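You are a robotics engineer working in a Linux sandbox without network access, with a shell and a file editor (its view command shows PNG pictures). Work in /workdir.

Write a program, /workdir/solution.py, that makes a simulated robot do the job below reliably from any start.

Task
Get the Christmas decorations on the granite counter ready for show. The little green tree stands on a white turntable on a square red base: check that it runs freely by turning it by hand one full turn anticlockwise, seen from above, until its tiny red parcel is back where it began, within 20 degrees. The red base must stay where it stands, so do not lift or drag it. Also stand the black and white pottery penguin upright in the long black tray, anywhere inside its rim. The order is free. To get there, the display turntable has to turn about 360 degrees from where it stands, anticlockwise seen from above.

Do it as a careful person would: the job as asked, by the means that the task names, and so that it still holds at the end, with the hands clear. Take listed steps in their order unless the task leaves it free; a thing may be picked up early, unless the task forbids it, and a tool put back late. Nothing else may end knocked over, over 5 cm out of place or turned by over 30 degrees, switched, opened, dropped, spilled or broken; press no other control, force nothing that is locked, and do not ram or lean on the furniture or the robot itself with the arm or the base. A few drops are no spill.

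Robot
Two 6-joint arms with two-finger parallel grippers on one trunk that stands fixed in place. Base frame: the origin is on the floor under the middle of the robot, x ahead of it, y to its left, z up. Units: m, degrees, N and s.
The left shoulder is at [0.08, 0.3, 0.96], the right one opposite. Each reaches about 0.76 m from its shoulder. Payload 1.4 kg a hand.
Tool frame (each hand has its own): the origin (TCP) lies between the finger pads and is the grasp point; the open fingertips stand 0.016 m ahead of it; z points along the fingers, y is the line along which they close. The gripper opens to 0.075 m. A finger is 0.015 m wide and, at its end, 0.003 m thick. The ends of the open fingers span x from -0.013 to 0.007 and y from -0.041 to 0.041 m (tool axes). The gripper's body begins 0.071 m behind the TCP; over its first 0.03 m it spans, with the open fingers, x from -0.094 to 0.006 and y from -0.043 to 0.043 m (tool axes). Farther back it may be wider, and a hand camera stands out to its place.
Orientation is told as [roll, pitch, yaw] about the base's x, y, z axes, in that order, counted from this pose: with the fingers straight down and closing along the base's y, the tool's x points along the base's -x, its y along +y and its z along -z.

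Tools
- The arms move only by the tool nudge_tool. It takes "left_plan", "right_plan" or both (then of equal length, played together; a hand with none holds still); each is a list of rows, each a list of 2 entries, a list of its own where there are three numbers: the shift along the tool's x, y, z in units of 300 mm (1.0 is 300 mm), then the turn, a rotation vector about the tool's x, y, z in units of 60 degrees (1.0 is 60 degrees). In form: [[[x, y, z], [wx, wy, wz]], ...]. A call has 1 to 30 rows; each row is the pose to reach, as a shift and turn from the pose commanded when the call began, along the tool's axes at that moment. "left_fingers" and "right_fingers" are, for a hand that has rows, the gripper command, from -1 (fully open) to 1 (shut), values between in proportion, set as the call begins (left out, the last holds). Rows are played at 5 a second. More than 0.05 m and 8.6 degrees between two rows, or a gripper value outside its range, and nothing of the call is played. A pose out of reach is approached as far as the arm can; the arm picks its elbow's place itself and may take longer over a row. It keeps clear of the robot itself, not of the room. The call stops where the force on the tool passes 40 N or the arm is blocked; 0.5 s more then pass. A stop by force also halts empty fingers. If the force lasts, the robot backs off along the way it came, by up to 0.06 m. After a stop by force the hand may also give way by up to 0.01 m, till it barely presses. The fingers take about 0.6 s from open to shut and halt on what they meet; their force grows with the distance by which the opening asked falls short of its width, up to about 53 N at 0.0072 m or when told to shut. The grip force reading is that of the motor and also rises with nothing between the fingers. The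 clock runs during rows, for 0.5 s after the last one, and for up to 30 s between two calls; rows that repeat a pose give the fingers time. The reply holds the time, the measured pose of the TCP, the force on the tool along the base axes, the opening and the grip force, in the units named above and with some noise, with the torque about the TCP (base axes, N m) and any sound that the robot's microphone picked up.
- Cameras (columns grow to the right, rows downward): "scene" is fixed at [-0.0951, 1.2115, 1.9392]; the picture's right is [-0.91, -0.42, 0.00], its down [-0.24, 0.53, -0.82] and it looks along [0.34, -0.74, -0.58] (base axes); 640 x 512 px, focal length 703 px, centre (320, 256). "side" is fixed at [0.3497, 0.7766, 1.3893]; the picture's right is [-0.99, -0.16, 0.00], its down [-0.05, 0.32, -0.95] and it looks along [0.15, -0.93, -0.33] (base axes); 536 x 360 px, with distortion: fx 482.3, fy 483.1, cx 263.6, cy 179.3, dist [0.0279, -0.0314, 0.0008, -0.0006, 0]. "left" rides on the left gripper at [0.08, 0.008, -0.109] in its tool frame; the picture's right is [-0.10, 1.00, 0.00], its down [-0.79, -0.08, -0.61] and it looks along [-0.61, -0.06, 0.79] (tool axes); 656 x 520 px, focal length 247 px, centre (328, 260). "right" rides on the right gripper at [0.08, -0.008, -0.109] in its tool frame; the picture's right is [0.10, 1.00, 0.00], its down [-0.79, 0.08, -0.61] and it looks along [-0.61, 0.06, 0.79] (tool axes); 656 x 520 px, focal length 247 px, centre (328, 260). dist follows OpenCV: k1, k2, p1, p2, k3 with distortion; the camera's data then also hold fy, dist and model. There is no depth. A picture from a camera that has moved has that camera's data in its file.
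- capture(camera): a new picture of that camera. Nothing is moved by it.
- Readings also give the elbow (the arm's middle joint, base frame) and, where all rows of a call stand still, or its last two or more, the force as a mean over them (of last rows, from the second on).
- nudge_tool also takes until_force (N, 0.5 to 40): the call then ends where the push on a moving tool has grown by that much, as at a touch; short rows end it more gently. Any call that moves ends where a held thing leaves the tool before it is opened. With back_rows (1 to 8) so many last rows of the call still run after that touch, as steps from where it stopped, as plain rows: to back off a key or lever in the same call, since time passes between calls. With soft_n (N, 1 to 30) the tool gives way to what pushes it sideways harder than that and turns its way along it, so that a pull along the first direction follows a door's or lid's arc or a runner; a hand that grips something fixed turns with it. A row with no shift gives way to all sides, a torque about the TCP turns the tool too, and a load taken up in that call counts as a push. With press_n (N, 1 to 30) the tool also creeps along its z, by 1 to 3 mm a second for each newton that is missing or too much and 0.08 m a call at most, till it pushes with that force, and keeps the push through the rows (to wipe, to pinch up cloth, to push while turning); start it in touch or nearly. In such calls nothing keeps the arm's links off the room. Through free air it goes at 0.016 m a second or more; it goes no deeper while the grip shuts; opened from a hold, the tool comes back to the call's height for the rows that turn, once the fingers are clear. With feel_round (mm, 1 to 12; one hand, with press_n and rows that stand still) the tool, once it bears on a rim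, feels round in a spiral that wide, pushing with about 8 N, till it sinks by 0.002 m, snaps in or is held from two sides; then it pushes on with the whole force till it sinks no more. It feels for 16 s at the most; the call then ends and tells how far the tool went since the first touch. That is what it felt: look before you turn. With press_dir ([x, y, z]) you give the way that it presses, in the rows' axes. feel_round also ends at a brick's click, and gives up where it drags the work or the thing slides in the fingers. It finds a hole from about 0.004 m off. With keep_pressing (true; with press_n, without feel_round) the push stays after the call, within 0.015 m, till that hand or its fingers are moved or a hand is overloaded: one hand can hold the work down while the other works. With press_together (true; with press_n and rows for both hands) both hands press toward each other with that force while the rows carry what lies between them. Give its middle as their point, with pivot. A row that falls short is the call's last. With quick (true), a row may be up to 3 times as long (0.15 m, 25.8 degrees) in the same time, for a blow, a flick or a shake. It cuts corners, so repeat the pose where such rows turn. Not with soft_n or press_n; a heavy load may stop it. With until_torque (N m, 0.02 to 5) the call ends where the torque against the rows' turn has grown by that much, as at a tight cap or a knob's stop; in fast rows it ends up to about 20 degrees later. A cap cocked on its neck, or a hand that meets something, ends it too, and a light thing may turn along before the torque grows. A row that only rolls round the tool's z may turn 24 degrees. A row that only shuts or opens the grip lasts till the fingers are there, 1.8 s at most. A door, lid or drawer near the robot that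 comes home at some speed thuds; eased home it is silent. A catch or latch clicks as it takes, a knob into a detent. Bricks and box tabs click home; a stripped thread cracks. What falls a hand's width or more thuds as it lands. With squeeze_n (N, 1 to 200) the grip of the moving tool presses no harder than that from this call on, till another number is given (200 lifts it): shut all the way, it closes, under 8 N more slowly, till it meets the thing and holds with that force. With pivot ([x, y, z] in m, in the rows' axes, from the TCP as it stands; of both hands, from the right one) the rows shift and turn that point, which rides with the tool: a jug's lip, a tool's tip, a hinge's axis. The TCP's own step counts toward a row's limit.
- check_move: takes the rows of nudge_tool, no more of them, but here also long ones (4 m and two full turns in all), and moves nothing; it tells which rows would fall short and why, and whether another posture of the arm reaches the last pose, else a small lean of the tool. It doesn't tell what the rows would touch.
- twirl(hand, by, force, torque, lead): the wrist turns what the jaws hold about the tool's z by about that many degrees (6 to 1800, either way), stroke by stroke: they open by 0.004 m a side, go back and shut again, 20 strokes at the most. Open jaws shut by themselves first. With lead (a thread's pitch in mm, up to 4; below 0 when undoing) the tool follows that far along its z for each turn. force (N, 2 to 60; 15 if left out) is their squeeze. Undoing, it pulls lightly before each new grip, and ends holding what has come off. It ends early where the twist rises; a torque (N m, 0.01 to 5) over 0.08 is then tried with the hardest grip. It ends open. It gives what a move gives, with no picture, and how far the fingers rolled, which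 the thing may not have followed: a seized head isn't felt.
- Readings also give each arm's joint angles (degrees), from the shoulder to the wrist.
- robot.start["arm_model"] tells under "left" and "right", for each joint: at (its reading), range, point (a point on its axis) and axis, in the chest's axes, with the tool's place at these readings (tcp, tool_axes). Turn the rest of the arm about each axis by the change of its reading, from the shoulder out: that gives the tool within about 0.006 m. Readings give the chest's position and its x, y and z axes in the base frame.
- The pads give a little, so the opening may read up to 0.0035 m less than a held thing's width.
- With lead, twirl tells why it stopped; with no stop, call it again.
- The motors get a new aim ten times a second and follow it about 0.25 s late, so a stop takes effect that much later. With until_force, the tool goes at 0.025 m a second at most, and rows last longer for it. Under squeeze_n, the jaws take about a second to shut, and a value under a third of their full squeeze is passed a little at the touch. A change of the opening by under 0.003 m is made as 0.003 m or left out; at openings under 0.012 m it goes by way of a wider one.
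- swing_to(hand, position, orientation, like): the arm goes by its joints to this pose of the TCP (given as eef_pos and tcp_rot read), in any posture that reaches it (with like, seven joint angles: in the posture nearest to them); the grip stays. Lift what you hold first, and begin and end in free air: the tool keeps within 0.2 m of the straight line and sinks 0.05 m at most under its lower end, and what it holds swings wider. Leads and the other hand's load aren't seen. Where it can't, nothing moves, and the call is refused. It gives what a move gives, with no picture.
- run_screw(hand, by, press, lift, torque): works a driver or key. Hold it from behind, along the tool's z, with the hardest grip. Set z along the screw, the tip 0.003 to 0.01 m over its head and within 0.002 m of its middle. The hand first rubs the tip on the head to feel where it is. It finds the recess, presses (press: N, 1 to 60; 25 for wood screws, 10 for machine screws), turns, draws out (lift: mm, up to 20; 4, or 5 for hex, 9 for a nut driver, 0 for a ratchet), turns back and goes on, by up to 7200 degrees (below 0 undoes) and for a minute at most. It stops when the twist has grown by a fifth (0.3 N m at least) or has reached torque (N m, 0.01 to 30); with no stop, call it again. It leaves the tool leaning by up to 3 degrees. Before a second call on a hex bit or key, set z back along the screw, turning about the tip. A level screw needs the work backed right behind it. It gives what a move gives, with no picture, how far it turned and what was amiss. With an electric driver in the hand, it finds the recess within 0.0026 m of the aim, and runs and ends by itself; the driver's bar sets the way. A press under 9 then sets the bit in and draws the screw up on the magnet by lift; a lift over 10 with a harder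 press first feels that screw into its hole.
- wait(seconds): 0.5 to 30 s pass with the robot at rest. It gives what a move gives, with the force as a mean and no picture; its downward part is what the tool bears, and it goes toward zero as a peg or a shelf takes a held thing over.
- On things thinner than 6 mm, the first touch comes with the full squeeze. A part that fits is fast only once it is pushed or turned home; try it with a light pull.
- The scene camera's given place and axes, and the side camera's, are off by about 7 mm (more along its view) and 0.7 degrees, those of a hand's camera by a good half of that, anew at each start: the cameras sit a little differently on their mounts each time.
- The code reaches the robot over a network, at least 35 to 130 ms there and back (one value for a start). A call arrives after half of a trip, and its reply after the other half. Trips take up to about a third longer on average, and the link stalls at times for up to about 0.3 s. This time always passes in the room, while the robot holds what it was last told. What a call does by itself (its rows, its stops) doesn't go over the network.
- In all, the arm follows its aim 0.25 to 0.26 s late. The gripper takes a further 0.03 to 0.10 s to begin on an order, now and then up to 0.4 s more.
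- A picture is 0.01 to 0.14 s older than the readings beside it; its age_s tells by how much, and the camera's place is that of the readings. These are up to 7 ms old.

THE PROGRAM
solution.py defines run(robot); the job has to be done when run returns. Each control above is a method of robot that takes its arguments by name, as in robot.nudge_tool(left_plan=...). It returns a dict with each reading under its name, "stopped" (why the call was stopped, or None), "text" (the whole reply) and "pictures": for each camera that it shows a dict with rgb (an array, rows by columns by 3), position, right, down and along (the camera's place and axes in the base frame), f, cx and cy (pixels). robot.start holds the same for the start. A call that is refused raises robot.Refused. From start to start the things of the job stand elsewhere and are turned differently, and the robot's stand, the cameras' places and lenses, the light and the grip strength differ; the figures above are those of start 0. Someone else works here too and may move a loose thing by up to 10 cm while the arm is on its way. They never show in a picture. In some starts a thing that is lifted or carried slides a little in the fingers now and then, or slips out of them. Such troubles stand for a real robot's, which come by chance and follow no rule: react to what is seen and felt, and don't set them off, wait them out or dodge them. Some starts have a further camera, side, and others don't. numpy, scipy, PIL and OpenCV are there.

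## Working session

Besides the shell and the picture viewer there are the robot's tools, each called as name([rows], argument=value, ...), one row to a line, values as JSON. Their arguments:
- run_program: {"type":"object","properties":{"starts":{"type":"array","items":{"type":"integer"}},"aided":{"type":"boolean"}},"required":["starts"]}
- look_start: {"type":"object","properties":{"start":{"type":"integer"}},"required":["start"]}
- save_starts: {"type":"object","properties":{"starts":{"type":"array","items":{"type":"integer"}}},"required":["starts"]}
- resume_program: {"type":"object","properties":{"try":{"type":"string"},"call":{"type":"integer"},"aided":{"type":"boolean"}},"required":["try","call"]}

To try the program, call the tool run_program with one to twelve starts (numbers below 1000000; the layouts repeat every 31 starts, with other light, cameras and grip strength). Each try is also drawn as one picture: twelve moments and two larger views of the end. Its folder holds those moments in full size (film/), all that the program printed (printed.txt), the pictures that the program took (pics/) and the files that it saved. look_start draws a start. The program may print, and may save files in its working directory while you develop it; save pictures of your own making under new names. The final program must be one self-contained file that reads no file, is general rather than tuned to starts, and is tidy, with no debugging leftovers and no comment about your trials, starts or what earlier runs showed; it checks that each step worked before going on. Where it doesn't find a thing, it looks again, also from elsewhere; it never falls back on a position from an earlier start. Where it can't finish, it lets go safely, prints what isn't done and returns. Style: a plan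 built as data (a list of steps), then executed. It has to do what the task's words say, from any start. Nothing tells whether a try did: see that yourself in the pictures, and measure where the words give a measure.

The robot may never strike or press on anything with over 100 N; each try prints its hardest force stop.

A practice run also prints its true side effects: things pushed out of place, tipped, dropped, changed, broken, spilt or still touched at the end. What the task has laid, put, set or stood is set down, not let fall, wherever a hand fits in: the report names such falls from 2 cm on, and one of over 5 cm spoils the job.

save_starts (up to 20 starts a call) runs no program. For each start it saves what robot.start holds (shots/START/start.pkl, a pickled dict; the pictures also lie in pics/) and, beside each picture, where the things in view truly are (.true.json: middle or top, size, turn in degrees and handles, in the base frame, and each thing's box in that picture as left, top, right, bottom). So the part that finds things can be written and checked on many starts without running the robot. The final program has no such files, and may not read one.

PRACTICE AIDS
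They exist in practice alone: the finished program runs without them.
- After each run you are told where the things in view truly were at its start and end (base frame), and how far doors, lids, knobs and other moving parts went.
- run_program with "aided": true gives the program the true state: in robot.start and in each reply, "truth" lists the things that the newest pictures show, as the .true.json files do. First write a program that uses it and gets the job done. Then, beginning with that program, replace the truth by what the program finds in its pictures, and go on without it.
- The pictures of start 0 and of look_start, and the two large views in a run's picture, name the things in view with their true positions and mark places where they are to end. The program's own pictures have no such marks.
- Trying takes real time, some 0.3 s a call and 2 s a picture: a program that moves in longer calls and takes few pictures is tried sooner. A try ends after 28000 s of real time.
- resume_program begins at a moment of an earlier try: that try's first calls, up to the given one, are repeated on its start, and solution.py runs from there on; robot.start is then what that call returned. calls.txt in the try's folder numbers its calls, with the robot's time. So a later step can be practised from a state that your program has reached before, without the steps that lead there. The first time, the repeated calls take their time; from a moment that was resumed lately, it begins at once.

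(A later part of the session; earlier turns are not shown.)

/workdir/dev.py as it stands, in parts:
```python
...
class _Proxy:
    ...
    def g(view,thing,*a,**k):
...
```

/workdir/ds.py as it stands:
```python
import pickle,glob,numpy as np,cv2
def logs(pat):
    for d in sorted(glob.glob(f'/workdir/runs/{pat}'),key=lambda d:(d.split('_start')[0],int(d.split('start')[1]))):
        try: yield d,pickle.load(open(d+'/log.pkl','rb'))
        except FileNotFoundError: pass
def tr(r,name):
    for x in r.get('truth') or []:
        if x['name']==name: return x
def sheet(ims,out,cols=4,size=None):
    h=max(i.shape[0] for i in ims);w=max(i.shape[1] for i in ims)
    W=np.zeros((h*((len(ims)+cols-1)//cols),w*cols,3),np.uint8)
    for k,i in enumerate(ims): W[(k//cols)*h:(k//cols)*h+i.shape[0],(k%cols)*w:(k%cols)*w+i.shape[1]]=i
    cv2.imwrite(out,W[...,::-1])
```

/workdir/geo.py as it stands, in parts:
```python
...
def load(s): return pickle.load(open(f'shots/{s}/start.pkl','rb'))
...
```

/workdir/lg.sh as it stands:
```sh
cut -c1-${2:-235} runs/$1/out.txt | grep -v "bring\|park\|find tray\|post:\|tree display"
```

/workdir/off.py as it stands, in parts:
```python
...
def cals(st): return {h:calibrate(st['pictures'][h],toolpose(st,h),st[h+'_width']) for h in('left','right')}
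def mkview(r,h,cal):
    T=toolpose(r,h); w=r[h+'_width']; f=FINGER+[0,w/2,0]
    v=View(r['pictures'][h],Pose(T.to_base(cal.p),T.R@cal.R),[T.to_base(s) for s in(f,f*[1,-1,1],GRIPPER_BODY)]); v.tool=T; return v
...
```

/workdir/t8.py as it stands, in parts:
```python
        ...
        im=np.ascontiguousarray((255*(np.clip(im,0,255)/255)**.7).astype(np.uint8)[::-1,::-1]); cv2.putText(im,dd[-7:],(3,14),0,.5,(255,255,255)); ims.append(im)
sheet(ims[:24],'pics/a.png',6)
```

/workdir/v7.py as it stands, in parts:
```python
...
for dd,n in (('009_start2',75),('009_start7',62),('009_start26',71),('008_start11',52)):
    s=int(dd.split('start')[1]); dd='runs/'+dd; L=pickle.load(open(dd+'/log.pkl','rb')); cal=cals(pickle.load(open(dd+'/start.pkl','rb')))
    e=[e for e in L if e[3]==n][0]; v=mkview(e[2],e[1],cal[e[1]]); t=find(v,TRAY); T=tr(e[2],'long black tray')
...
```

```bash
cd /workdir; for s in 30 ; do echo == $s; sh lg.sh 012_start$s | head -32; done; echo == 5;  sh lg.sh 012_start5 | sed -n 5,75p
```

```text
== 30
    find penguin: [ 0.6885 -0.1329  0.9153] tilt 1 q 0.79 l 0.87 yaw -100 head in tool [-135.9  -27.3  310. ] | true [0.67, -0.129, 0.994] 80.0 0
    GRASP right az 12 dip 22 short 0 gaps [0.012 0.008] slack 0.007 opening 0.0544 penguin [ 0.6711 -0.1355  0.9215] yaw 258 place [ 0.5505 -0.1613  0.9307] post [ 0.021  0.063 -0.   ]
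    find penguin: [ 0.6889 -0.1328  0.9155] tilt 1 q 0.82 l 0.86 yaw -101 head in tool [-121.3  -37.7  301.6] | true [0.67, -0.129, 0.994] 80.0 0
    GRASP right az 12 dip 22 short 0 gaps [0.012 0.008] slack 0.007 opening 0.0544 penguin [ 0.6722 -0.1344  0.9212] yaw 257 place [ 0.5503 -0.1605  0.9305] post [ 0.021  0.063 -0.   ]
#6 t=18.4 approach r at [ 0.5663 -0.1585  1.0845] dip 24 az 12 lag [-1.9  1.1  5.8] [ 0.4 -0.4 -0.2] F [-0.7, 0.3, 2.0] w 0.0545 g 0.1 el 92.1 
    find penguin: [ 0.6738 -0.1267  0.9259] tilt 3 q 0.67 l 0.54 yaw -101 head in tool [  7.2   3.6 128.5] | true [0.67, -0.129, 0.994] 80.0 0
#8 t=22.3 approach r at [ 0.6182 -0.1425  1.0534] dip 24 az 12 lag [-4.7 -0.2 -0.3] [ 0.1  0.4 -0.4] F [-4.7, -1.3, -1.0] w 0.0545 g 0.0 el 81.6 
    follow penguin: NONE | true [0.709, -0.215, 0.994] 83.0 0
    find penguin: NONE | true [0.709, -0.215, 0.994] 83.0 0
>>> Approach: the penguin is no longer where it stood.
#10 t=24.0 withdraw/let_go r at [ 0.6182 -0.1426  1.0535] dip 24 az 12 lag [-4.7 -0.3 -0.2] [ 0.1  0.4 -0.4] F [-5.3, -1.1, -1.6] w 0.0545 g 0.0 el 81.6 
#11 t=26.2 withdraw/let_go r at [ 0.5554 -0.1582  1.1067] dip 24 az 13 lag [ 3.7 -0.   0.3] [ 0.3 -0.4 -0. ] F [3.9, 0.8, 1.0] w 0.0545 g 0.1 el 89.5 
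    find penguin: [ 0.727  -0.2233  0.9126] tilt 3 q 0.85 l 0.52 yaw -102 head in tool [-151.2 -125.4  325.6] | true [0.709, -0.215, 0.994] 83.0 0
    GRASP right az 0 dip 22 short 0 gaps [0.023 0.008] slack 0.007 opening 0.0544 penguin [ 0.7092 -0.2229  0.9196] yaw 254 place [ 0.5494 -0.1954  0.9306] post [-0.017  0.15   0.003]
    find penguin: [ 0.7303 -0.2253  0.9121] tilt 1 q 0.82 l 0.54 yaw -105 head in tool [-138.5 -123.2  322. ] | true [0.709, -0.215, 0.994] 83.0 0
    GRASP right az 0 dip 22 short 0 gaps [0.023 0.008] slack 0.007 opening 0.0544 penguin [ 0.7084 -0.2251  0.9192] yaw 254 place [ 0.5496 -0.1969  0.9304] post [-0.016  0.15   0.003]
#18 t=47.8 approach r at [ 0.5987 -0.2273  1.0773] dip 25 az 1 lag [-3.9 -0.2  0.2] [0.1 0.3 0.1] F [-2.0, 0.5, -0.7] w 0.054 g 0.0 el 86.8 
    find penguin: [ 0.7782 -0.1998  0.9144] tilt 5 q 0.42 l 0.27 yaw -87 head in tool [-21.2  20.9 196.5] | true [0.709, -0.215, 0.994] 83.0 0
>>> Approach: the penguin is no longer where it stood.
#20 t=51.3 withdraw/let_go r at [ 0.5988 -0.2274  1.0773] dip 25 az 1 lag [-3.8 -0.3  0.2] [0.1 0.3 0.1] F [-2.6, -0.3, -0.4] w 0.054 g 0.2 el 86.8 
#21 t=53.6 withdraw/let_go r at [ 0.5326 -0.2283  1.1306] dip 24 az 1 lag [ 2.8 -0.8  0.4] [ 0.  -0.4  0.4] F [2.7, 0.1, 1.2] w 0.054 g 0.0 el 91.2 
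    find penguin: [ 0.7203 -0.2223  0.9136] tilt 4 q 0.89 l 0.48 yaw 91 head in tool [-146.9 -125.7  322.3] | true [0.709, -0.215, 0.994] 83.0 0
    GRASP right az 0 dip 22 short 0 gaps [0.023 0.008] slack 0.007 opening 0.0544 penguin [ 0.7085 -0.222   0.9192] yaw 84 place [ 0.549  -0.1949  0.9306] post [-0.017  0.149  0.002]
    find penguin: [ 0.7202 -0.2258  0.9147] tilt 2 q 0.81 l 0.56 yaw -104 head in tool [-134.3 -121.   315.5] | true [0.709, -0.215, 0.994] 83.0 0
    GRASP right az 0 dip 22 short 0 gaps [0.023 0.008] slack 0.007 opening 0.0544 penguin [ 0.7095 -0.2257  0.9186] yaw 254 place [ 0.5497 -0.1972  0.9302] post [-0.016  0.15   0.002]
#28 t=73.6 approach r at [ 0.5985 -0.2261  1.0741] dip 25 az 1 lag [-5.4  1.6 -2.5] [0.1 0.9 0.2] F [-4.7, 0.5, -2.2] w 0.0545 g 0.1 el 86.5 
    find penguin: [ 0.821  -0.1798  0.9117] tilt 9 q 0.48 l 0.16 yaw -22 head in tool [-38.9  29.  229.6] | true [0.709, -0.215, 0.994] 83.0 0
>>> Approach: the penguin is no longer where it stood.
#30 t=77.5 withdraw/let_go r at [ 0.5987 -0.2262  1.0744] dip 25 az 1 lag [-5.2  1.5 -2.2] [0.1 0.9 0.2] F [-4.3, 0.3, -2.1] w 0.0545 g 0.0 el 86.4 
#31 t=79.8 withdraw/let_go r at [ 0.5342 -0.2279  1.1298] dip 24 az 0 lag [3.1 0.2 0. ] [-0.  -0.4  0.1] F [2.2, -0.2, 0.4] w 0.0545 g 0.0 el 90.9 
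>>> Not done: stand the penguin in the tray.
== 5
#8 t=24.8 approach l at [0.6027 0.0756 1.0756] dip 21 az -43 lag [-3.9  0.6 -0.4] [0.3 0.9 0.3] F [-5.8, 1.3, -0.6] w 0.0541 g 0.0 el 74.3 
    find penguin: [ 0.6835 -0.0116  0.9265] tilt 4 q 0.91 l 0.49 yaw -171 head in tool [  1.3  -3.6 131.5] | true [0.683, -0.006, 0.994] -171.0 0
#10 t=29.1 approach l at [0.6483 0.0319 1.0594] dip 20 az -43 lag [-0.9  3.1  6.1] [-0.2 -0.8  0.1] F [-6.7, 3.8, -2.6] w 0.0541 g 0.1 el 57.0 
    follow penguin: NONE | true [0.739, 0.011, 0.994] -161.0 0
    find penguin: [0.7407 0.0039 0.926 ] tilt 3 q 0.85 l 0.51 yaw -161 head in tool [-0.3 46.2 94.1] | true [0.739, 0.011, 0.994] -161.0 0
>>> Approach: the penguin is no longer where it stood.
#12 t=33.4 withdraw/let_go l at [0.6483 0.0316 1.0595] dip 20 az -43 lag [-0.9  2.8  6.2] [-0.2 -0.8  0.1] F [-7.1, 3.2, -2.2] w 0.0541 g 0.0 el 57.0 
#13 t=35.4 withdraw/let_go l at [0.5984 0.0767 1.0994] dip 20 az -42 lag [ 4.3 -3.1 -1.6] [-0.2 -0.1  0.4] F [5.6, -2.1, 0.7] w 0.0541 g 0.1 el 71.9 
    find penguin: [0.7502 0.0164 0.9302] tilt 1 q 0.84 l 1.00 yaw 24 head in tool [-212.3  108.1  358.3] | true [0.739, 0.011, 0.994] -161.0 0
    GRASP left az -30 dip 8 short 0.002 gaps [-0.001  0.008] slack 0.007 opening 0.0544 penguin [0.7453 0.0133 0.9311] yaw 28 place [0.5504 0.0524 0.9358] post [-0.055 -0.078  0.002]
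    find penguin: [0.7586 0.0155 0.9113] tilt 2 q 0.96 l 0.72 yaw -158 head in tool [-153.2   83.3  353.1] | true [0.739, 0.011, 0.994] -161.0 0
    GRASP left az -30 dip 6 short 0.004 gaps [-0.003  0.008] slack 0.007 opening 0.0544 penguin [0.7443 0.0172 0.9169] yaw 203 place [0.5479 0.0568 0.9295] post [-0.056 -0.081  0.003]
#22 t=62.9 approach l at [0.6473 0.0756 1.0727] dip 8 az -30 lag [-4.  -0.3 -1.2] [0.2 0.6 0. ] F [-5.6, 1.2, -1.2] w 0.054 g 0.1 el 82.4 
    find penguin: [0.7446 0.0047 0.9268] tilt 2 q 0.95 l 0.37 yaw -161 head in tool [ 27.2  -7.2 126. ] | true [0.739, 0.011, 0.994] -161.0 0
#24 t=67.1 approach l at [0.6954 0.041  1.0603] dip 7 az -30 lag [-1.3  2.1  5.8] [-0.1 -0.7 -0.1] F [-8.1, 2.7, -2.1] w 0.057 g 0.1 el 63.1 
    follow penguin: [0.7423 0.0022 0.9286] tilt 2 q 0.90 l 0.37 yaw -161 head in tool [23.3 -5.  64.2] | true [0.739, 0.011, 0.994] -161.0 0
#26 t=70.0 reach_head l at [0.7427 0.0103 1.0297] dip 7 az -30 lag [0.2 2.5 7.5] [-0.  -0.8 -0.1] F [-6.6, 3.5, -1.1] w 0.057 g 0.1 el 30.0 
    follow penguin: [0.7418 0.0039 0.9302] tilt 2 q 0.67 l 0.73 yaw -161 head in tool [-1.7 -2.2  4. ] | true [0.739, 0.011, 0.994] -161.0 0
#28 t=72.4 grip l at [0.7431 0.009  1.0305] dip 7 az -30 lag [0.6 1.2 8.3] [-0.3 -1.2 -0.2] F [1.9, -0.6, 2.0] w 0.0412 g 28.4 el 30.1 
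    follow penguin: [0.7424 0.0042 0.931 ] tilt 3 q 0.68 l 0.52 yaw -162 head in tool [-1.5 -0.2  3.1] | true [0.74, 0.011, 0.995] -161.0 0
#30 t=74.9 lift l at [0.7397 0.0104 1.0336] dip 9 az -30 lag [  1.5  -0.  -46.3] [2.4 5.  0. ] F [-3.3, 2.1, -4.4] w 0.0412 g 28.7 el 23.2 
    follow penguin: [0.7346 0.0072 0.934 ] tilt 5 q 0.66 l 0.52 yaw -161 head in tool [-1.4 -0.1  3.5] | true [0.735, 0.013, 0.996] -161.0 3
>>> Lift: the penguin hasn't come up with the hand.
#32 t=76.8 withdraw/carry l at [0.7289 0.0155 1.0898] dip 6 az -30 lag [ -0.8   1.4 -29.5] [1.8 4.5 0. ] F [-8.9, 3.7, -2.5] w 0.0412 g 29.0 el 19.7 
    follow penguin: [0.7284 0.0101 0.9901] tilt 3 q 0.71 l 0.49 yaw -162 head in tool [-1.4 -0.1  3.7] | true [0.726, 0.016, 1.055] -161.0 0
#34 t=78.3 withdraw/carry l at [0.7359 0.0126 1.0671] dip 7 az -30 lag [ -1.5   2.  -26.4] [1.6 4.1 0.1] F [1.7, -1.6, -0.7] w 0.0412 g 28.4 el 21.1 
    follow penguin: [0.7355 0.0076 0.9675] tilt 3 q 0.66 l 0.42 yaw -161 head in tool [-1.5 -0.1  3.3] | true [0.733, 0.014, 1.03] -161.0 0
#36 t=80.7 withdraw/set_down l at [0.7407 0.0101 1.0381] dip 6 az -30 lag [ -2.5   2.3 -18.1] [1.2 3.4 0.1] F [0.9, -0.1, -0.2] w 0.0412 g 29.0 el 32.1 
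#37 t=81.7 withdraw/set_down/lower l at [0.7414 0.0098 1.0319] dip 6 az -30 lag [ -1.8   2.  -19.3] [1.  3.  0.1] F [5.3, -2.6, 1.2] w 0.0412 g 29.1 el 34.7 
#38 t=82.7 withdraw/set_down/lower l at [0.7425 0.0093 1.0314] dip 5 az -30 lag [ -0.7   1.5 -14.8] [0.7 2.2 0.1] F [2.8, -1.1, 0.5] w 0.0412 g 28.7 el 35.7 
#39 t=83.7 withdraw/set_down/lower l at [0.7431 0.0091 1.0312] dip 4 az -30 lag [ -0.1   1.3 -10. ] [0.4 1.4 0.1] F [8.5, -3.5, 1.6] w 0.0412 g 28.4 el 37.2 
#40 t=84.8 withdraw/set_down/lower l at [0.7435 0.0095 1.0306] dip 4 az -30 lag [ 0.4  0.4 -0.6] [0.  0.1 0. ] F [-3.7, 1.6, -0.8] w 0.0412 g 29.2 el 36.9 
    follow penguin: [0.7434 0.0047 0.9311] tilt 2 q 0.61 l 0.38 yaw -161 head in tool [-1.5 -0.1  3.2] | true [0.74, 0.011, 0.995] -161.0 0
#42 t=86.6 withdraw/let_go l at [0.7432 0.0096 1.0304] dip 4 az -30 lag [ 0.1  0.5 -0.8] [0.1 0.2 0. ] F [3.1, -2.3, 0.9] w 0.0661 g 0.0 el 37.2 
#43 t=88.6 withdraw/let_go l at [0.6751 0.0467 1.0474] dip 5 az -30 lag [ 0.9 -2.6 -9.6] [0.4 1.1 0.1] F [9.2, -4.1, -0.3] w 0.0661 g 0.0 el 76.8 
    find penguin: [0.7512 0.0166 0.9297] tilt 1 q 0.94 l 1.00 yaw -150 head in tool [-213.8  108.   360.3] | true [0.74, 0.011, 0.994] -161.0 0
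    GRASP left az -24 dip 4 short 0.006 gaps [-0.001  0.008] slack 0.007 opening 0.0557 penguin [0.754  0.0178 0.9263] yaw 205 place [0.511  0.0572 0.9458] post [-0.065 -0.083  0.007]
    find penguin: [0.7627 0.0152 0.9089] tilt 2 q 0.95 l 0.66 yaw -159 head in tool [-170.3   97.1  386.6] | true [0.74, 0.011, 0.994] -161.0 0
    GRASP left az -24 dip 4 short 0.006 gaps [-0.001  0.008] slack 0.007 opening 0.0572 penguin [0.7513 0.0165 0.9122] yaw 202 place [0.5215 0.0596 0.929 ] post [-0.059 -0.081  0.004]
#52 t=118.5 approach l at [0.6504 0.066  1.0723] dip 7 az -24 lag [-3.4 -0.8  1.5] [-0.1  0.2  0.3] F [-5.1, 2.0, -1.5] w 0.0576 g 0.1 el 83.2 
    find penguin: [0.7465 0.0047 0.9269] tilt 2 q 0.95 l 0.44 yaw -161 head in tool [ 31.3 -11.9 117.9] | true [0.74, 0.011, 0.994] -161.0 0
#54 t=121.7 approach l at [0.6923 0.0367 1.061 ] dip 6 az -24 lag [-1.9  1.2  5.5] [-0.4 -0.8  0. ] F [-7.2, 2.4, -1.0] w 0.0576 g 0.1 el 66.4 
    follow penguin: [0.7438 0.0027 0.9285] tilt 2 q 0.92 l 0.36 yaw -161 head in tool [25.6 -5.3 64.4] | true [0.74, 0.011, 0.994] -161.0 0
#56 t=124.6 reach_head l at [0.7434 0.0117 1.0306] dip 8 az -24 lag [-0.1  2.8  8.5] [-0.4 -0.7 -0.1] F [-6.2, 3.2, 0.0] w 0.0576 g 0.0 el 29.4 
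    follow penguin: [0.7431 0.0044 0.9302] tilt 2 q 0.71 l 0.85 yaw -161 head in tool [-0.8 -3.9  4.2] | true [0.74, 0.011, 0.994] -161.0 0
#58 t=126.9 grip l at [0.7433 0.0106 1.0301] dip 8 az -24 lag [-0.2  1.7  8. ] [-0.4 -0.7 -0.2] F [-5.0, 1.5, 0.2] w 0.0412 g 28.6 el 28.9 
    follow penguin: [0.7438 0.0059 0.9306] tilt 2 q 0.70 l 0.54 yaw -155 head in tool [-1.7 -0.5  3.3] | true [0.74, 0.012, 0.995] -155.0 0
#60 t=129.4 lift l at [0.7388 0.0136 1.0362] dip 10 az -24 lag [  0.2   1.1 -43.2] [ 2.1  5.  -0. ] F [8.0, -3.2, -1.9] w 0.0412 g 29.1 el 22.6 
    follow penguin: [0.7345 0.0108 0.9367] tilt 4 q 0.73 l 0.55 yaw -155 head in tool [-1.7 -0.4  3.6] | true [0.733, 0.015, 0.998] -155.0 3
#62 t=133.9 carry l at [0.5161 0.0539 1.087 ] dip 7 az -24 lag [ -0.3   0.9 -29.1] [ 2.5  4.2 -0.1] F [5.2, -2.3, -1.2] w 0.0412 g 29.2 el 113.2 
    follow penguin: [0.5148 0.0507 0.9867] tilt 4 q 0.76 l 0.36 yaw -156 head in tool [-1.  -0.5  5.8] | true [0.512, 0.055, 1.052] -155.0 1
#64 t=136.3 set_down l at [0.5151 0.0559 1.056 ] dip 7 az -24 lag [ -4.    3.1 -18.6] [2.3 3.2 0.1] F [0.4, 0.1, 0.4] w 0.0412 g 29.2 el 119.1 
#65 t=137.3 set_down/lower l at [0.5154 0.0555 1.0511] dip 7 az -24 lag [ -3.7   2.7 -18.5] [2.3 3.2 0.1] F [0.1, 0.3, -0.1] w 0.0412 g 28.6 el 119.7 
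#66 t=138.3 set_down/lower l at [0.5154 0.0556 1.0463] dip 7 az -24 lag [ -3.7   2.8 -18.3] [2.3 3.2 0.1] F [0.5, -0.2, -0.2] w 0.0412 g 28.5 el 120.4 
#67 t=139.3 set_down/lower l at [0.5159 0.0557 1.0408] dip 7 az -24 lag [ -3.2   2.9 -18.8] [2.3 3.2 0.1] F [0.2, 0.5, 1.0] w 0.0412 g 28.8 el 121.1 
#68 t=140.3 set_down/lower l at [0.5159 0.0555 1.0366] dip 7 az -24 lag [ -3.2   2.7 -18. ] [2.3 3.2 0.1] F [0.3, -0.4, -0.1] w 0.0412 g 28.7 el 121.7 
#69 t=141.3 set_down/lower l at [0.516  0.0552 1.0334] dip 7 az -24 lag [ -3.1   2.4 -16.2] [2.2 3.  0. ] F [0.5, 0.2, 0.6] w 0.0412 g 29.0 el 122.3 
#70 t=142.3 set_down/lower l at [0.5165 0.0551 1.0337] dip 6 az -24 lag [ -2.6   2.3 -10.9] [1.7 2.1 0.1] F [-1.1, -0.3, 1.3] w 0.0412 g 29.0 el 122.9 
#71 t=143.3 set_down/lower l at [0.5176 0.0548 1.0338] dip 5 az -24 lag [-1.5  2.  -5.8] [1.3 1.5 0.1] F [-0.1, 0.4, 1.8] w 0.0412 g 28.4 el 123.3 
#72 t=144.3 set_down/lower l at [0.5176 0.0551 1.0337] dip 5 az -24 lag [ 0.   0.3 -0.1] [ 0.1 -0.   0.1] F [0.9, -0.6, -0.8] w 0.0412 g 29.2 el 123.3 
    follow penguin: [0.5205 0.0495 0.9339] tilt 2 q 0.73 l 0.31 yaw -154 head in tool [-1.4 -0.1  5.7] | true [0.514, 0.055, 1.0] -154.0 2
#74 t=146.1 let_go l at [0.5175 0.0549 1.0336] dip 5 az -24 lag [-0.1  0.1 -0.2] [ 0.1 -0.   0.1] F [0.2, -0.7, -0.4] w 0.0682 g 0.1 el 123.3 
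#75 t=148.2 let_go l at [0.448  0.087  1.0642] dip 4 az -24 lag [ 3.2 -0.3  3.4] [-0.1 -0.6  0. ] F [2.8, -1.6, 0.3] w 0.0682 g 0.1 el 135.9 
    find penguin: [0.5239 0.0483 0.9264] tilt 4 q 0.74 l 0.85 yaw -151 head in tool [ -32.5 -177.3  205.6] | true [0.516, 0.054, 0.998] -153.0 0
>>> The penguin stands in the tray, 10 mm from its middle line.
```

```bash
cd /workdir; cat > v10.py <<'E'
from off import *
d='runs/012_start30'; st=pickle.load(open(d+'/start.pkl','rb')); C=cals(st)
L=pickle.load(open(d+'/log.pkl','rb')); ims=[]
for step,h,r,n in L:
    if n in (7,19):
        v=mkview(r,h,C[h]); g=lambda a:np.repeat((255*np.clip(a,0,1)).astype(np.uint8)[::-1,::-1,None],3,2)
        ims+=[(255*(v.rgb/255)**.7).astype(np.uint8)[::-1,::-1],g(v.colours['pied']),g(v.contrasts['glossy']/70)]
sheet(ims,'pics/a.png',3)
E
python v10.py
```

```text
(no output)
```

View /workdir/pics/a.png

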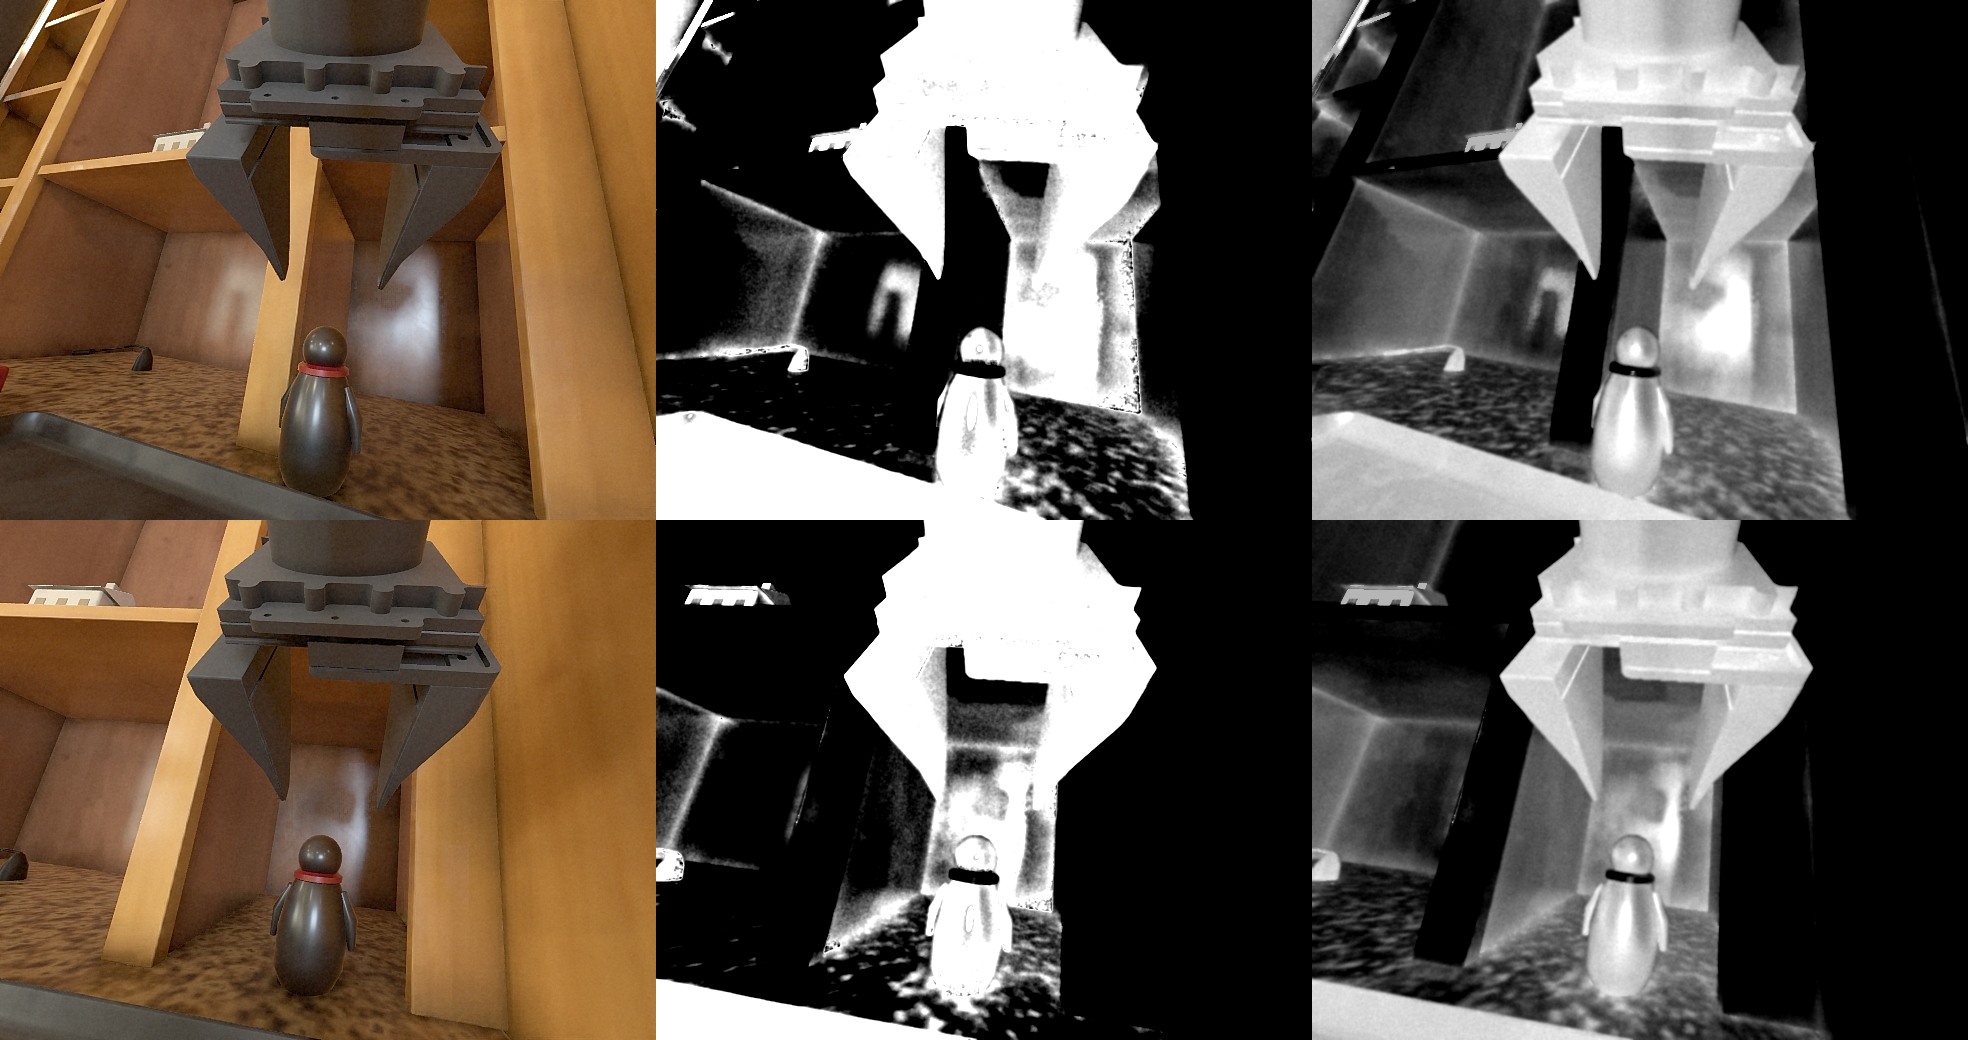

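```bash
cd /workdir && wc -l src/*.py && cat src/a_geometry.py src/b_things.py src/d_arm.py
```

```text
  108 src/a_geometry.py
  101 src/b_things.py
  259 src/c_vision.py
  168 src/d_arm.py
  109 src/e_turn.py
  239 src/f_penguin.py
   39 src/g_plan.py
 1023 total
"""Turn the little tree's turntable once round and stand the penguin in the tray.

The arm's own readings are only good to a few centimetres, so every contact is guided by the
camera on the same hand: the outline of each thing's shape is fitted to its picture.
Lengths are in metres and angles in degrees.
"""
from collections import namedtuple

import cv2
import numpy as np
from scipy.ndimage import map_coordinates
from scipy.optimize import least_squares
from scipy.spatial.transform import Rotation


class Trouble(Exception):
    """A step did not have the result that it should have."""


# ---------------------------------------------------------------- geometry

UP = np.array([0.0, 0.0, 1.0])
FINGERS_DOWN = np.diag([-1.0, 1.0, -1.0])


class Pose(namedtuple("Pose", "p R")):
    """A frame: its origin p, and its axes as the columns of R."""

    def to_base(self, points):
        return self.p + np.asarray(points) @ self.R.T

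    def to_local(self, points):
        return (np.asarray(points) - self.p) @ self.R

    def shifted(self, by):
        return Pose(self.p + by, self.R)

    def toward(self, other, share):
        return Pose(self.p + share * (other.p - self.p), turn(share * turn_between(self.R, other.R)) @ self.R)

    def carrying(self, inner):
        """The pose of something whose pose in this frame is `inner`."""
        return Pose(self.to_base(inner.p), self.R @ inner.R)

    def inverse(self):
        return Pose(-self.p @ self.R, self.R.T)


def turn(vector):
    return Rotation.from_rotvec(vector).as_matrix()


def turn_between(first, second):
    return Rotation.from_matrix(second @ first.T).as_rotvec()


def yaw(angle):
    return turn(np.radians(angle) * UP)


def heading(angle):
    return np.array([np.cos(np.radians(angle)), np.sin(np.radians(angle)), 0.0])


def bearing(vector):
    return np.degrees(np.arctan2(vector[1], vector[0]))


def wrap(angle):
    return (angle + 180) % 360 - 180


def normalised(vectors):
    return vectors / (np.linalg.norm(vectors, axis=-1, keepdims=True) + 1e-12)


def tool_axes(angles):
    return Rotation.from_euler("xyz", angles, degrees=True).as_matrix() @ FINGERS_DOWN


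def pointing(azimuth, dip):
    """Tool axes with the fingers toward azimuth, dip below the level, and the camera beneath."""
    return tool_axes([0, dip - 90, azimuth])


def lathe(profile, corners=36):
    spokes = np.array([heading(a) for a in np.arange(corners) * 360 / corners])
    return np.vstack([radius * spokes + height * UP for radius, height in profile])


def rounded_plate(half_x, half_y, radius, height):
    corners = lathe([(radius, height)], 16) @ yaw(11.25).T
    return corners + np.sign(corners) * [half_x - radius, half_y - radius, 0]


def ball(radius, height):
    angles = np.radians(np.linspace(-90, 90, 17))
    return lathe(zip(radius * np.cos(angles), height + radius * np.sin(angles)), 24)


def grid(xs, ys, zs):
    return np.array([[x, y, z] for x in xs for y in ys for z in zs], float)


def both_sides(points):
    return np.vstack([points, np.asarray(points) * [1, -1, 1]])


# ---------------------------------------------------------------- what the things look like

# parts:  convex pieces, each with the colour in which its outline shows; on one axis, later ones hide earlier ones
# probes: points that must (True) or must not (False) have a colour; those of a round thing
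#         are given with x along the line of sight
# anchor: a point that has the first probes' colour, and the pixel stride of the search for it
# repeat: the turn about its axis after which the thing's outline is the same again
# blocks: boxes, by two opposite corners, that the hand has to keep out of
Thing = namedtuple("Thing", "name parts probes anchor stride round repeat blocks")

COUNTER_HEIGHT = 0.934
COUNTER_TOP = grid(np.linspace(0.58, 0.8, 16), np.linspace(-0.3, 0.5, 60), [COUNTER_HEIGHT])

DISC_TOP = 0.0578
DISC = lathe([(0.055, 0.052), (0.055, DISC_TOP)], 48)
CONES = [(0.0328, 0.0696, 0.125), (0.026, 0.0997, 0.1435), (0.0173, 0.1276, 0.160)]  # radius, foot, tip
TREE = [lathe([(radius, foot), (0, tip)], 48) for radius, foot, tip in CONES]
RED_BASE = np.vstack([rounded_plate(0.0594, 0.0594, 0.003, 0.0082), rounded_plate(0.0594, 0.0594, 0.003, 0.047),
                      rounded_plate(0.0585, 0.0585, 0.0021, 0.0491), rounded_plate(0.0565, 0.0565, 0.0005, 0.05)])
DISPLAY = Thing(
    "tree display",
    parts=[(RED_BASE, "red"), (DISC, "white")] + [(cone, "green") for cone in TREE],
    probes=[(both_sides([[0, 0.021, 0.076], [0, 0.008, 0.085], [0, 0.015, 0.105], [0, 0.008, 0.133]]), "green", True),
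            (both_sides([[0, 0.042, 0.085], [0, 0.034, 0.11], [0, 0.023, 0.14], [0, 0.004, 0.175]]), "green", False),
            (grid([-0.058], [-0.04, 0, 0.04], [0.015, 0.035]), "red", True),
            (grid([-0.046], [-0.012, 0, 0.012], [DISC_TOP]), "red", False),
            (grid([-0.046], [-0.012, 0, 0.012], [DISC_TOP]), "green", False)],
    anchor=[0, 0, 0.09], stride=4, round=True, repeat=90,
    blocks=[([-half, -half, 0], [half, half, top]) for half, top in ((0.072, 0.08), (0.042, 0.12), (0.028, 0.17))])

# The parcels' corners, in the turntable's frame with the red one on its x axis.
PARCELS = {"red": grid([0.0315, 0.045], [-0.006, 0.006], [DISC_TOP, 0.0695]),
           "gold": grid([-0.028, -0.018], [0.030, 0.040], [DISC_TOP, 0.0665])}

# The penguin faces along its x axis.
HEAD_RADIUS = 0.0202
HEAD = np.array([0, 0, 0.1008])
BEAK_TIP = np.array([0.033, 0, 0.0995])
BEAK = np.vstack([grid([0.02], [-0.004, 0.004], [0.0955, 0.1035]), BEAK_TIP])
BODY = lathe([(0.0225, 0), (0.0278, 0.008), (0.0295, 0.02), (0.0303, 0.04), (0.0278, 0.055), (0.0254, 0.068), (0.0189, 0.083)])
BELLY = both_sides([[0.0252, 0.0102, 0.0626], [0.0276, 0.015, 0.0387], [0.0293, 0.0079, 0.0204],
                    [0.0279, 0.003, 0.0656], [0.0338, 0.003, 0.0403], [0.0305, 0.003, 0.0193]])
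WING = np.vstack([lathe([(1, 0)], 8) * size + middle for size, middle in (
    ([0.0027, 0.002, 0], [0, 0.0258, 0.0735]), ([0.0033, 0.0013, 0], [0, 0.038, 0.0512]),
    ([0.0027, 0.0029, 0], [0, 0.0365, 0.028]))])
FOOT = grid([0.018, 0.036], [0.004, 0.02], [0, 0.008])
SCARF = lathe([(0.0224, 0.081), (0.0224, 0.0881), (0.017, 0.0881)], 24).reshape(3, 24, 3)[:, :4].reshape(-1, 3)
PENGUIN = Thing(
    "penguin",
    parts=[(BODY, "glossy"), (ball(HEAD_RADIUS, HEAD[2]), "glossy"), (WING, "glossy"), (WING * [1, -1, 1], "glossy"),
           (BELLY, "white"), (BEAK, None), (FOOT, None), (FOOT * [1, -1, 1], None)]
    + [(SCARF @ yaw(angle).T, "red") for angle in range(0, 360, 45)],
    probes=[(both_sides([[-0.021, 0.004, 0.0835], [-0.017, 0.012, 0.0835], [-0.011, 0.017, 0.0835]]), "red", True),
            (both_sides([[0, 0.03, 0.0835], [-0.022, 0.01, 0.071], [-0.016, 0.006, 0.098]]), "red", False),
            (both_sides([[0, 0.012, 0.1], [0, 0.007, 0.112]]), "pied", True),
            (grid([0], [-0.018, 0, 0.018], [0.02, 0.035, 0.05]), "pied", True),
            (both_sides([[0, 0.028, 0.1], [0, 0.021, 0.12], [0, 0.004, 0.131], [0, 0.035, 0.085]]), "pied", False)],
    anchor=[-0.021, 0, 0.0835], stride=2, round=True, repeat=360, blocks=[])

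TRAY_FLOOR, TRAY_RIM = 0.004, 0.022
TRAY_INSIDE = np.array([0.193, 0.053])
TRAY = Thing(
    "tray",
    parts=[(np.vstack([rounded_plate(0.194, 0.055, 0.014, 0.001), rounded_plate(0.2, 0.06, 0.02, 0.02),
                       rounded_plate(0.2, 0.06, 0.02, TRAY_RIM)]), "black")],
    probes=[(grid(np.linspace(-0.15, 0.15, 5), [-0.025, 0.025], [0.011]), "black", True),
            (grid(np.linspace(-0.18, 0.18, 7), [-0.05, 0.05], [0.011]), "black", True),
            (grid([-0.185, 0.185], [-0.04, 0, 0.04], [0.011]), "black", True),
            (grid(np.linspace(-0.18, 0.18, 9), [-0.09], [0.011]), "black", False),
            (grid(np.linspace(-0.18, 0.18, 9), [0.09], [0.011]), "black", False),
            (grid([-0.23, 0.23], [-0.04, 0, 0.04], [0.011]), "black", False)],
    anchor=[0, 0, 0.011], stride=7, round=False, repeat=180,
    blocks=[([-1, -1, -1], [1, 1, 0]), ([-0.2, -0.06, 0], [0.2, 0.06, TRAY_FLOOR]),
            ([-0.2, -0.06, 0], [0.2, -0.053, TRAY_RIM]), ([-0.2, 0.053, 0], [0.2, 0.06, TRAY_RIM]),
            ([-0.2, -0.06, 0], [-0.193, 0.06, TRAY_RIM]), ([0.193, -0.06, 0], [0.2, 0.06, TRAY_RIM])])

# The front of an upright that divides the shelves behind the tray; its x axis points into them.
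POST_SIDE = 0.0235
POST = Thing(
    "shelves' post",
    parts=[(grid([0], [-POST_SIDE, POST_SIDE], [0, 0.32]), "wood")],
    probes=[(grid([0], [-0.016, 0, 0.016], [0.008, 0.02, 0.04, 0.08, 0.14, 0.2]), "wood", True),
            (grid([0], [-0.034], [0.015, 0.05, 0.09, 0.14, 0.2]), "wood", False),
            (grid([0], [0.034], [0.015, 0.05, 0.09, 0.14, 0.2]), "wood", False),
            (grid([0], [-0.016, 0, 0.016], [-0.008, -0.02]), "wood", False)],
    anchor=[0, 0, 0.04], stride=4, round=False, repeat=360, blocks=[([-0.008, -POST_SIDE, 0], [0.3, POST_SIDE, 0.4])])

# A finger's outline as its hand's camera sees it, in the tool frame with the gripper shut.
FINGER_EDGE = np.array([[-0.0399, 0, -0.0348], [-0.0177, 0, 0.0001], [-0.0049, 0, 0.0144], [0.0053, 0, 0.0142],
                        [0.0069, 0.0021, 0.0133], [0.0084, 0.0061, -0.0159], [0.0089, 0.0202, -0.0508]])
FINGER = np.vstack([FINGER_EDGE, grid([-0.06, 0.011], [0, 0.028], [-0.062])])
GRIPPER_BODY = grid([-0.094, 0.012], [-0.045, 0.045], [-0.058, -0.14])
FINGERTIP = 0.0144
PAD = np.array([-0.003, 0, 0.001])      # the middle of the finger pads

# The hand as balls, each a middle and a radius: one finger of the shut gripper, then body, wrist and camera.
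FINGER_BALLS = np.array([[0, 0, 0.012, 0.004], [0, 0, -0.002, 0.005], [0, 0, -0.016, 0.007],
                         [-0.008, 0, -0.033, 0.013], [-0.015, 0, -0.051, 0.02]])
BODY_BALLS = np.array([[-0.04, 0, -0.09, 0.048], [-0.03, 0, -0.16, 0.05], [-0.03, 0, -0.23, 0.05], [0.08, 0, -0.109, 0.027]])


# ---------------------------------------------------------------- the arms

FULL_OPENING = 0.075
JOINTS = [0, 1, 3, 4, 5, 6]     # the readings that belong to the six joints
STRAIGHTEST_ELBOW = 10
CLOSE = 0.025                   # how far a thing may seem to shift between two looks from close by


class Arm:
    """One arm with its gripper and camera. `aim` is the pose last commanded, `tool` the one read."""

    def __init__(self, cell, side):
        self.cell, self.side = cell, side
        model = cell.readings["arm_model"][side]
        chest = np.array(cell.readings["chest position"])
        self.rest_joints = np.array(model["at"])[JOINTS]
        self.limits = np.array(model["range"])[JOINTS].T
        self.pivots = np.array(model["point"])[JOINTS] + chest
        self.axes = normalised(np.array(model["axis"])[JOINTS])
        self.rest_tool = Pose(np.array(model["tcp"]) + chest, Rotation.from_matrix(np.array(model["tool_axes"]).T).as_matrix())
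        self.aim = self.home = self.tool
        self.mount = calibrate(cell.readings["pictures"][side], self.tool, self.opening)

    @property
    def tool(self):
        return Pose(np.array(self.cell.readings[self.side + "_eef_pos"]), tool_axes(self.cell.readings[self.side + "_tcp_rot"]))

    @property
    def opening(self):
        return self.cell.readings[self.side + "_width"]

    @property
    def lag(self):
        """How far from its aim the soft arm has come to rest."""
        return self.tool.p - self.aim.p

    def azimuth_to(self, point):
        return bearing(point - self.pivots[0])

    def solve(self, pose, joints=(0, 40, 80, 0, 90, 0)):
        """Joint angles that reach the pose, or None."""
        joints = np.array(joints, float)
        for _ in range(40):
            link, pivots, axes = Pose(np.zeros(3), np.eye(3)), [], []
            for pivot, axis, R in zip(self.pivots, self.axes, turn(self.axes * np.radians(joints - self.rest_joints)[:, None])):
                pivots.append(link.to_base(pivot))
                axes.append(link.R @ axis)
                link = Pose(link.to_base(pivot - R @ pivot), link.R @ R)
            tip = link.to_base(self.rest_tool.p)
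            error = np.r_[pose.p - tip, 0.2 * turn_between(link.R @ self.rest_tool.R, pose.R)]
            if np.linalg.norm(error) < 4e-4:
                return joints if joints[2] > STRAIGHTEST_ELBOW else None
            slope = np.hstack([np.cross(axes, tip - np.array(pivots)), 0.2 * np.array(axes)]).T
            step = np.degrees(np.linalg.solve(slope.T @ slope + 1e-4 * np.eye(6), slope.T @ error))
            joints = np.clip(joints + step * min(1, 20 / np.abs(step).max()), *self.limits)
        return None

    def reaches(self, *poses):
        return all(self.solve(pose) is not None for pose in poses)

    def within_reach(self, pose, limit=0.03):
        """The pose, drawn toward the shoulder by a little if it has to be."""
        for back in np.linspace(0, limit, 16):
            nearer = pose.shifted(-back * heading(self.azimuth_to(pose.p)))
            if self.reaches(nearer):
                return nearer
        return pose

    def move(self, *waypoints, opening=None, pace=0.03, **options):
        """Go through the waypoints in straight lines, by at most `pace` a row."""
        path = [self.aim]
        for goal in waypoints:
            start = path[-1]
            angle = np.degrees(np.linalg.norm(turn_between(start.R, goal.R)))
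            count = int(np.ceil(max(np.linalg.norm(goal.p - start.p) / pace, angle / 6, 1)))
            path += [start.toward(goal, k / count) for k in range(1, count + 1)]
        if not self.reaches(*path[1:]):
            raise Trouble(f"the {self.side} arm can't reach where it has to go")
        if opening is not None:
            options[self.side + "_fingers"] = float(max(1 - 2 * opening / FULL_OPENING, -1))
        path = path[1:] + path[-1:]
        for first in range(0, len(path), 30):
            self.play(path[first:first + 30], options)

    def play(self, poses, options):
        rows = [[(self.aim.to_local(pose.p) / 0.3).tolist(),
                 (np.degrees(self.aim.R.T @ turn_between(self.aim.R, pose.R)) / 60).tolist()] for pose in poses]
        try:
            self.cell.readings = self.cell.robot.nudge_tool(**{self.side + "_plan": rows}, **options)
        except self.cell.robot.Refused as refusal:
            raise Trouble(f"a move was refused: {refusal}")
        stopped = self.cell.readings["stopped"]
        self.aim = self.tool if stopped else poses[-1]
        if stopped or np.linalg.norm(self.lag) > 0.05:
            raise Trouble(f"the {self.side} arm fell short ({stopped or 'held back'})")

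    def aim_for(self, goal):
        """The aim moved on by what the soft arm still lacks to be at the goal."""
        return self.within_reach(Pose(goal.p - self.lag, goal.R @ self.tool.R.T @ self.aim.R))

    def set_fingers(self, opening, **options):
        self.move(*[self.aim] * 3, opening=opening, **options)

    def look(self):
        tool, finger = self.tool, FINGER + [0, self.opening / 2, 0]
        picture = self.cell.robot.capture(camera=self.side)["pictures"][self.side]
        return View(picture, tool.carrying(self.mount),
                    [tool.to_base(solid) for solid in (finger, finger * [1, -1, 1], GRIPPER_BODY)])

    def look_at(self, thing, expected, within):
        """A new view and the thing's pose in it, which has to be near the one expected."""
        view = self.look()
        pose = follow(view, thing, expected) if within <= CLOSE else None
        pose = pose or find(view, thing, expected.p, within)
        if pose is None or np.linalg.norm(pose.to_base(thing.anchor[2] * UP) - expected.to_base(thing.anchor[2] * UP)) > within:
            raise Trouble(f"the {thing.name} is no longer where it stood")
        return view, pose

    def back_away(self):
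        """Draw the open fingers off whatever is between them."""
        self.move(self.within_reach(self.aim.shifted(0.02 * UP - 0.08 * self.aim.R[:, 2])), pace=0.015)


class Cell:
    """The robot, its newest readings, and the places from which its hands look over the counter."""

    def __init__(self, robot):
        self.robot, self.readings = robot, robot.start
        self.left, self.right = Arm(self, "left"), Arm(self, "right")
        self.raised = set()

    def parking(self, arm):
        return Pose(np.array([0.31, 0.27 if arm is self.left else -0.21, 1.0]), pointing(0, 80))

    def lookouts(self, arm):
        places = {"left": [(0.38, 0.24, 1.15, -5), (0.40, 0.12, 1.17, -20), (0.40, 0.30, 1.12, 10)],
                  "right": [(0.38, -0.17, 1.15, 12), (0.40, -0.05, 1.17, 25), (0.41, -0.18, 1.12, 0)]}
        return [Pose(np.array(place[:3]), pointing(place[3], 45)) for place in places[arm.side]]

    def bring(self, arm, pose, opening=0):
        """Take one hand to a pose high before the counter, with the other out of its way."""
        for other in self.raised - {arm}:
            self.park(other)
        if arm not in self.raised:
            arm.move(self.parking(arm), opening=0)
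            self.raised.add(arm)
        arm.move(pose, pose, pose, opening=opening)

    def park(self, arm):
        arm.move(self.lookouts(arm)[0], self.parking(arm))
        self.raised.discard(arm)

    def park_all(self):
        for arm in list(self.raised):
            self.park(arm)

    def seek(self, things, arms, first=()):
        """Look from one place after another till one picture shows all the things."""
        for arm in arms:
            for lookout in [*first, *self.lookouts(arm)]:
                self.bring(arm, lookout)
                view = arm.look()
                poses = [find(view, thing) for thing in things]
                if None not in poses:
                    return view, poses
        raise Trouble("can't find the " + " and the ".join(thing.name for thing in things))
```

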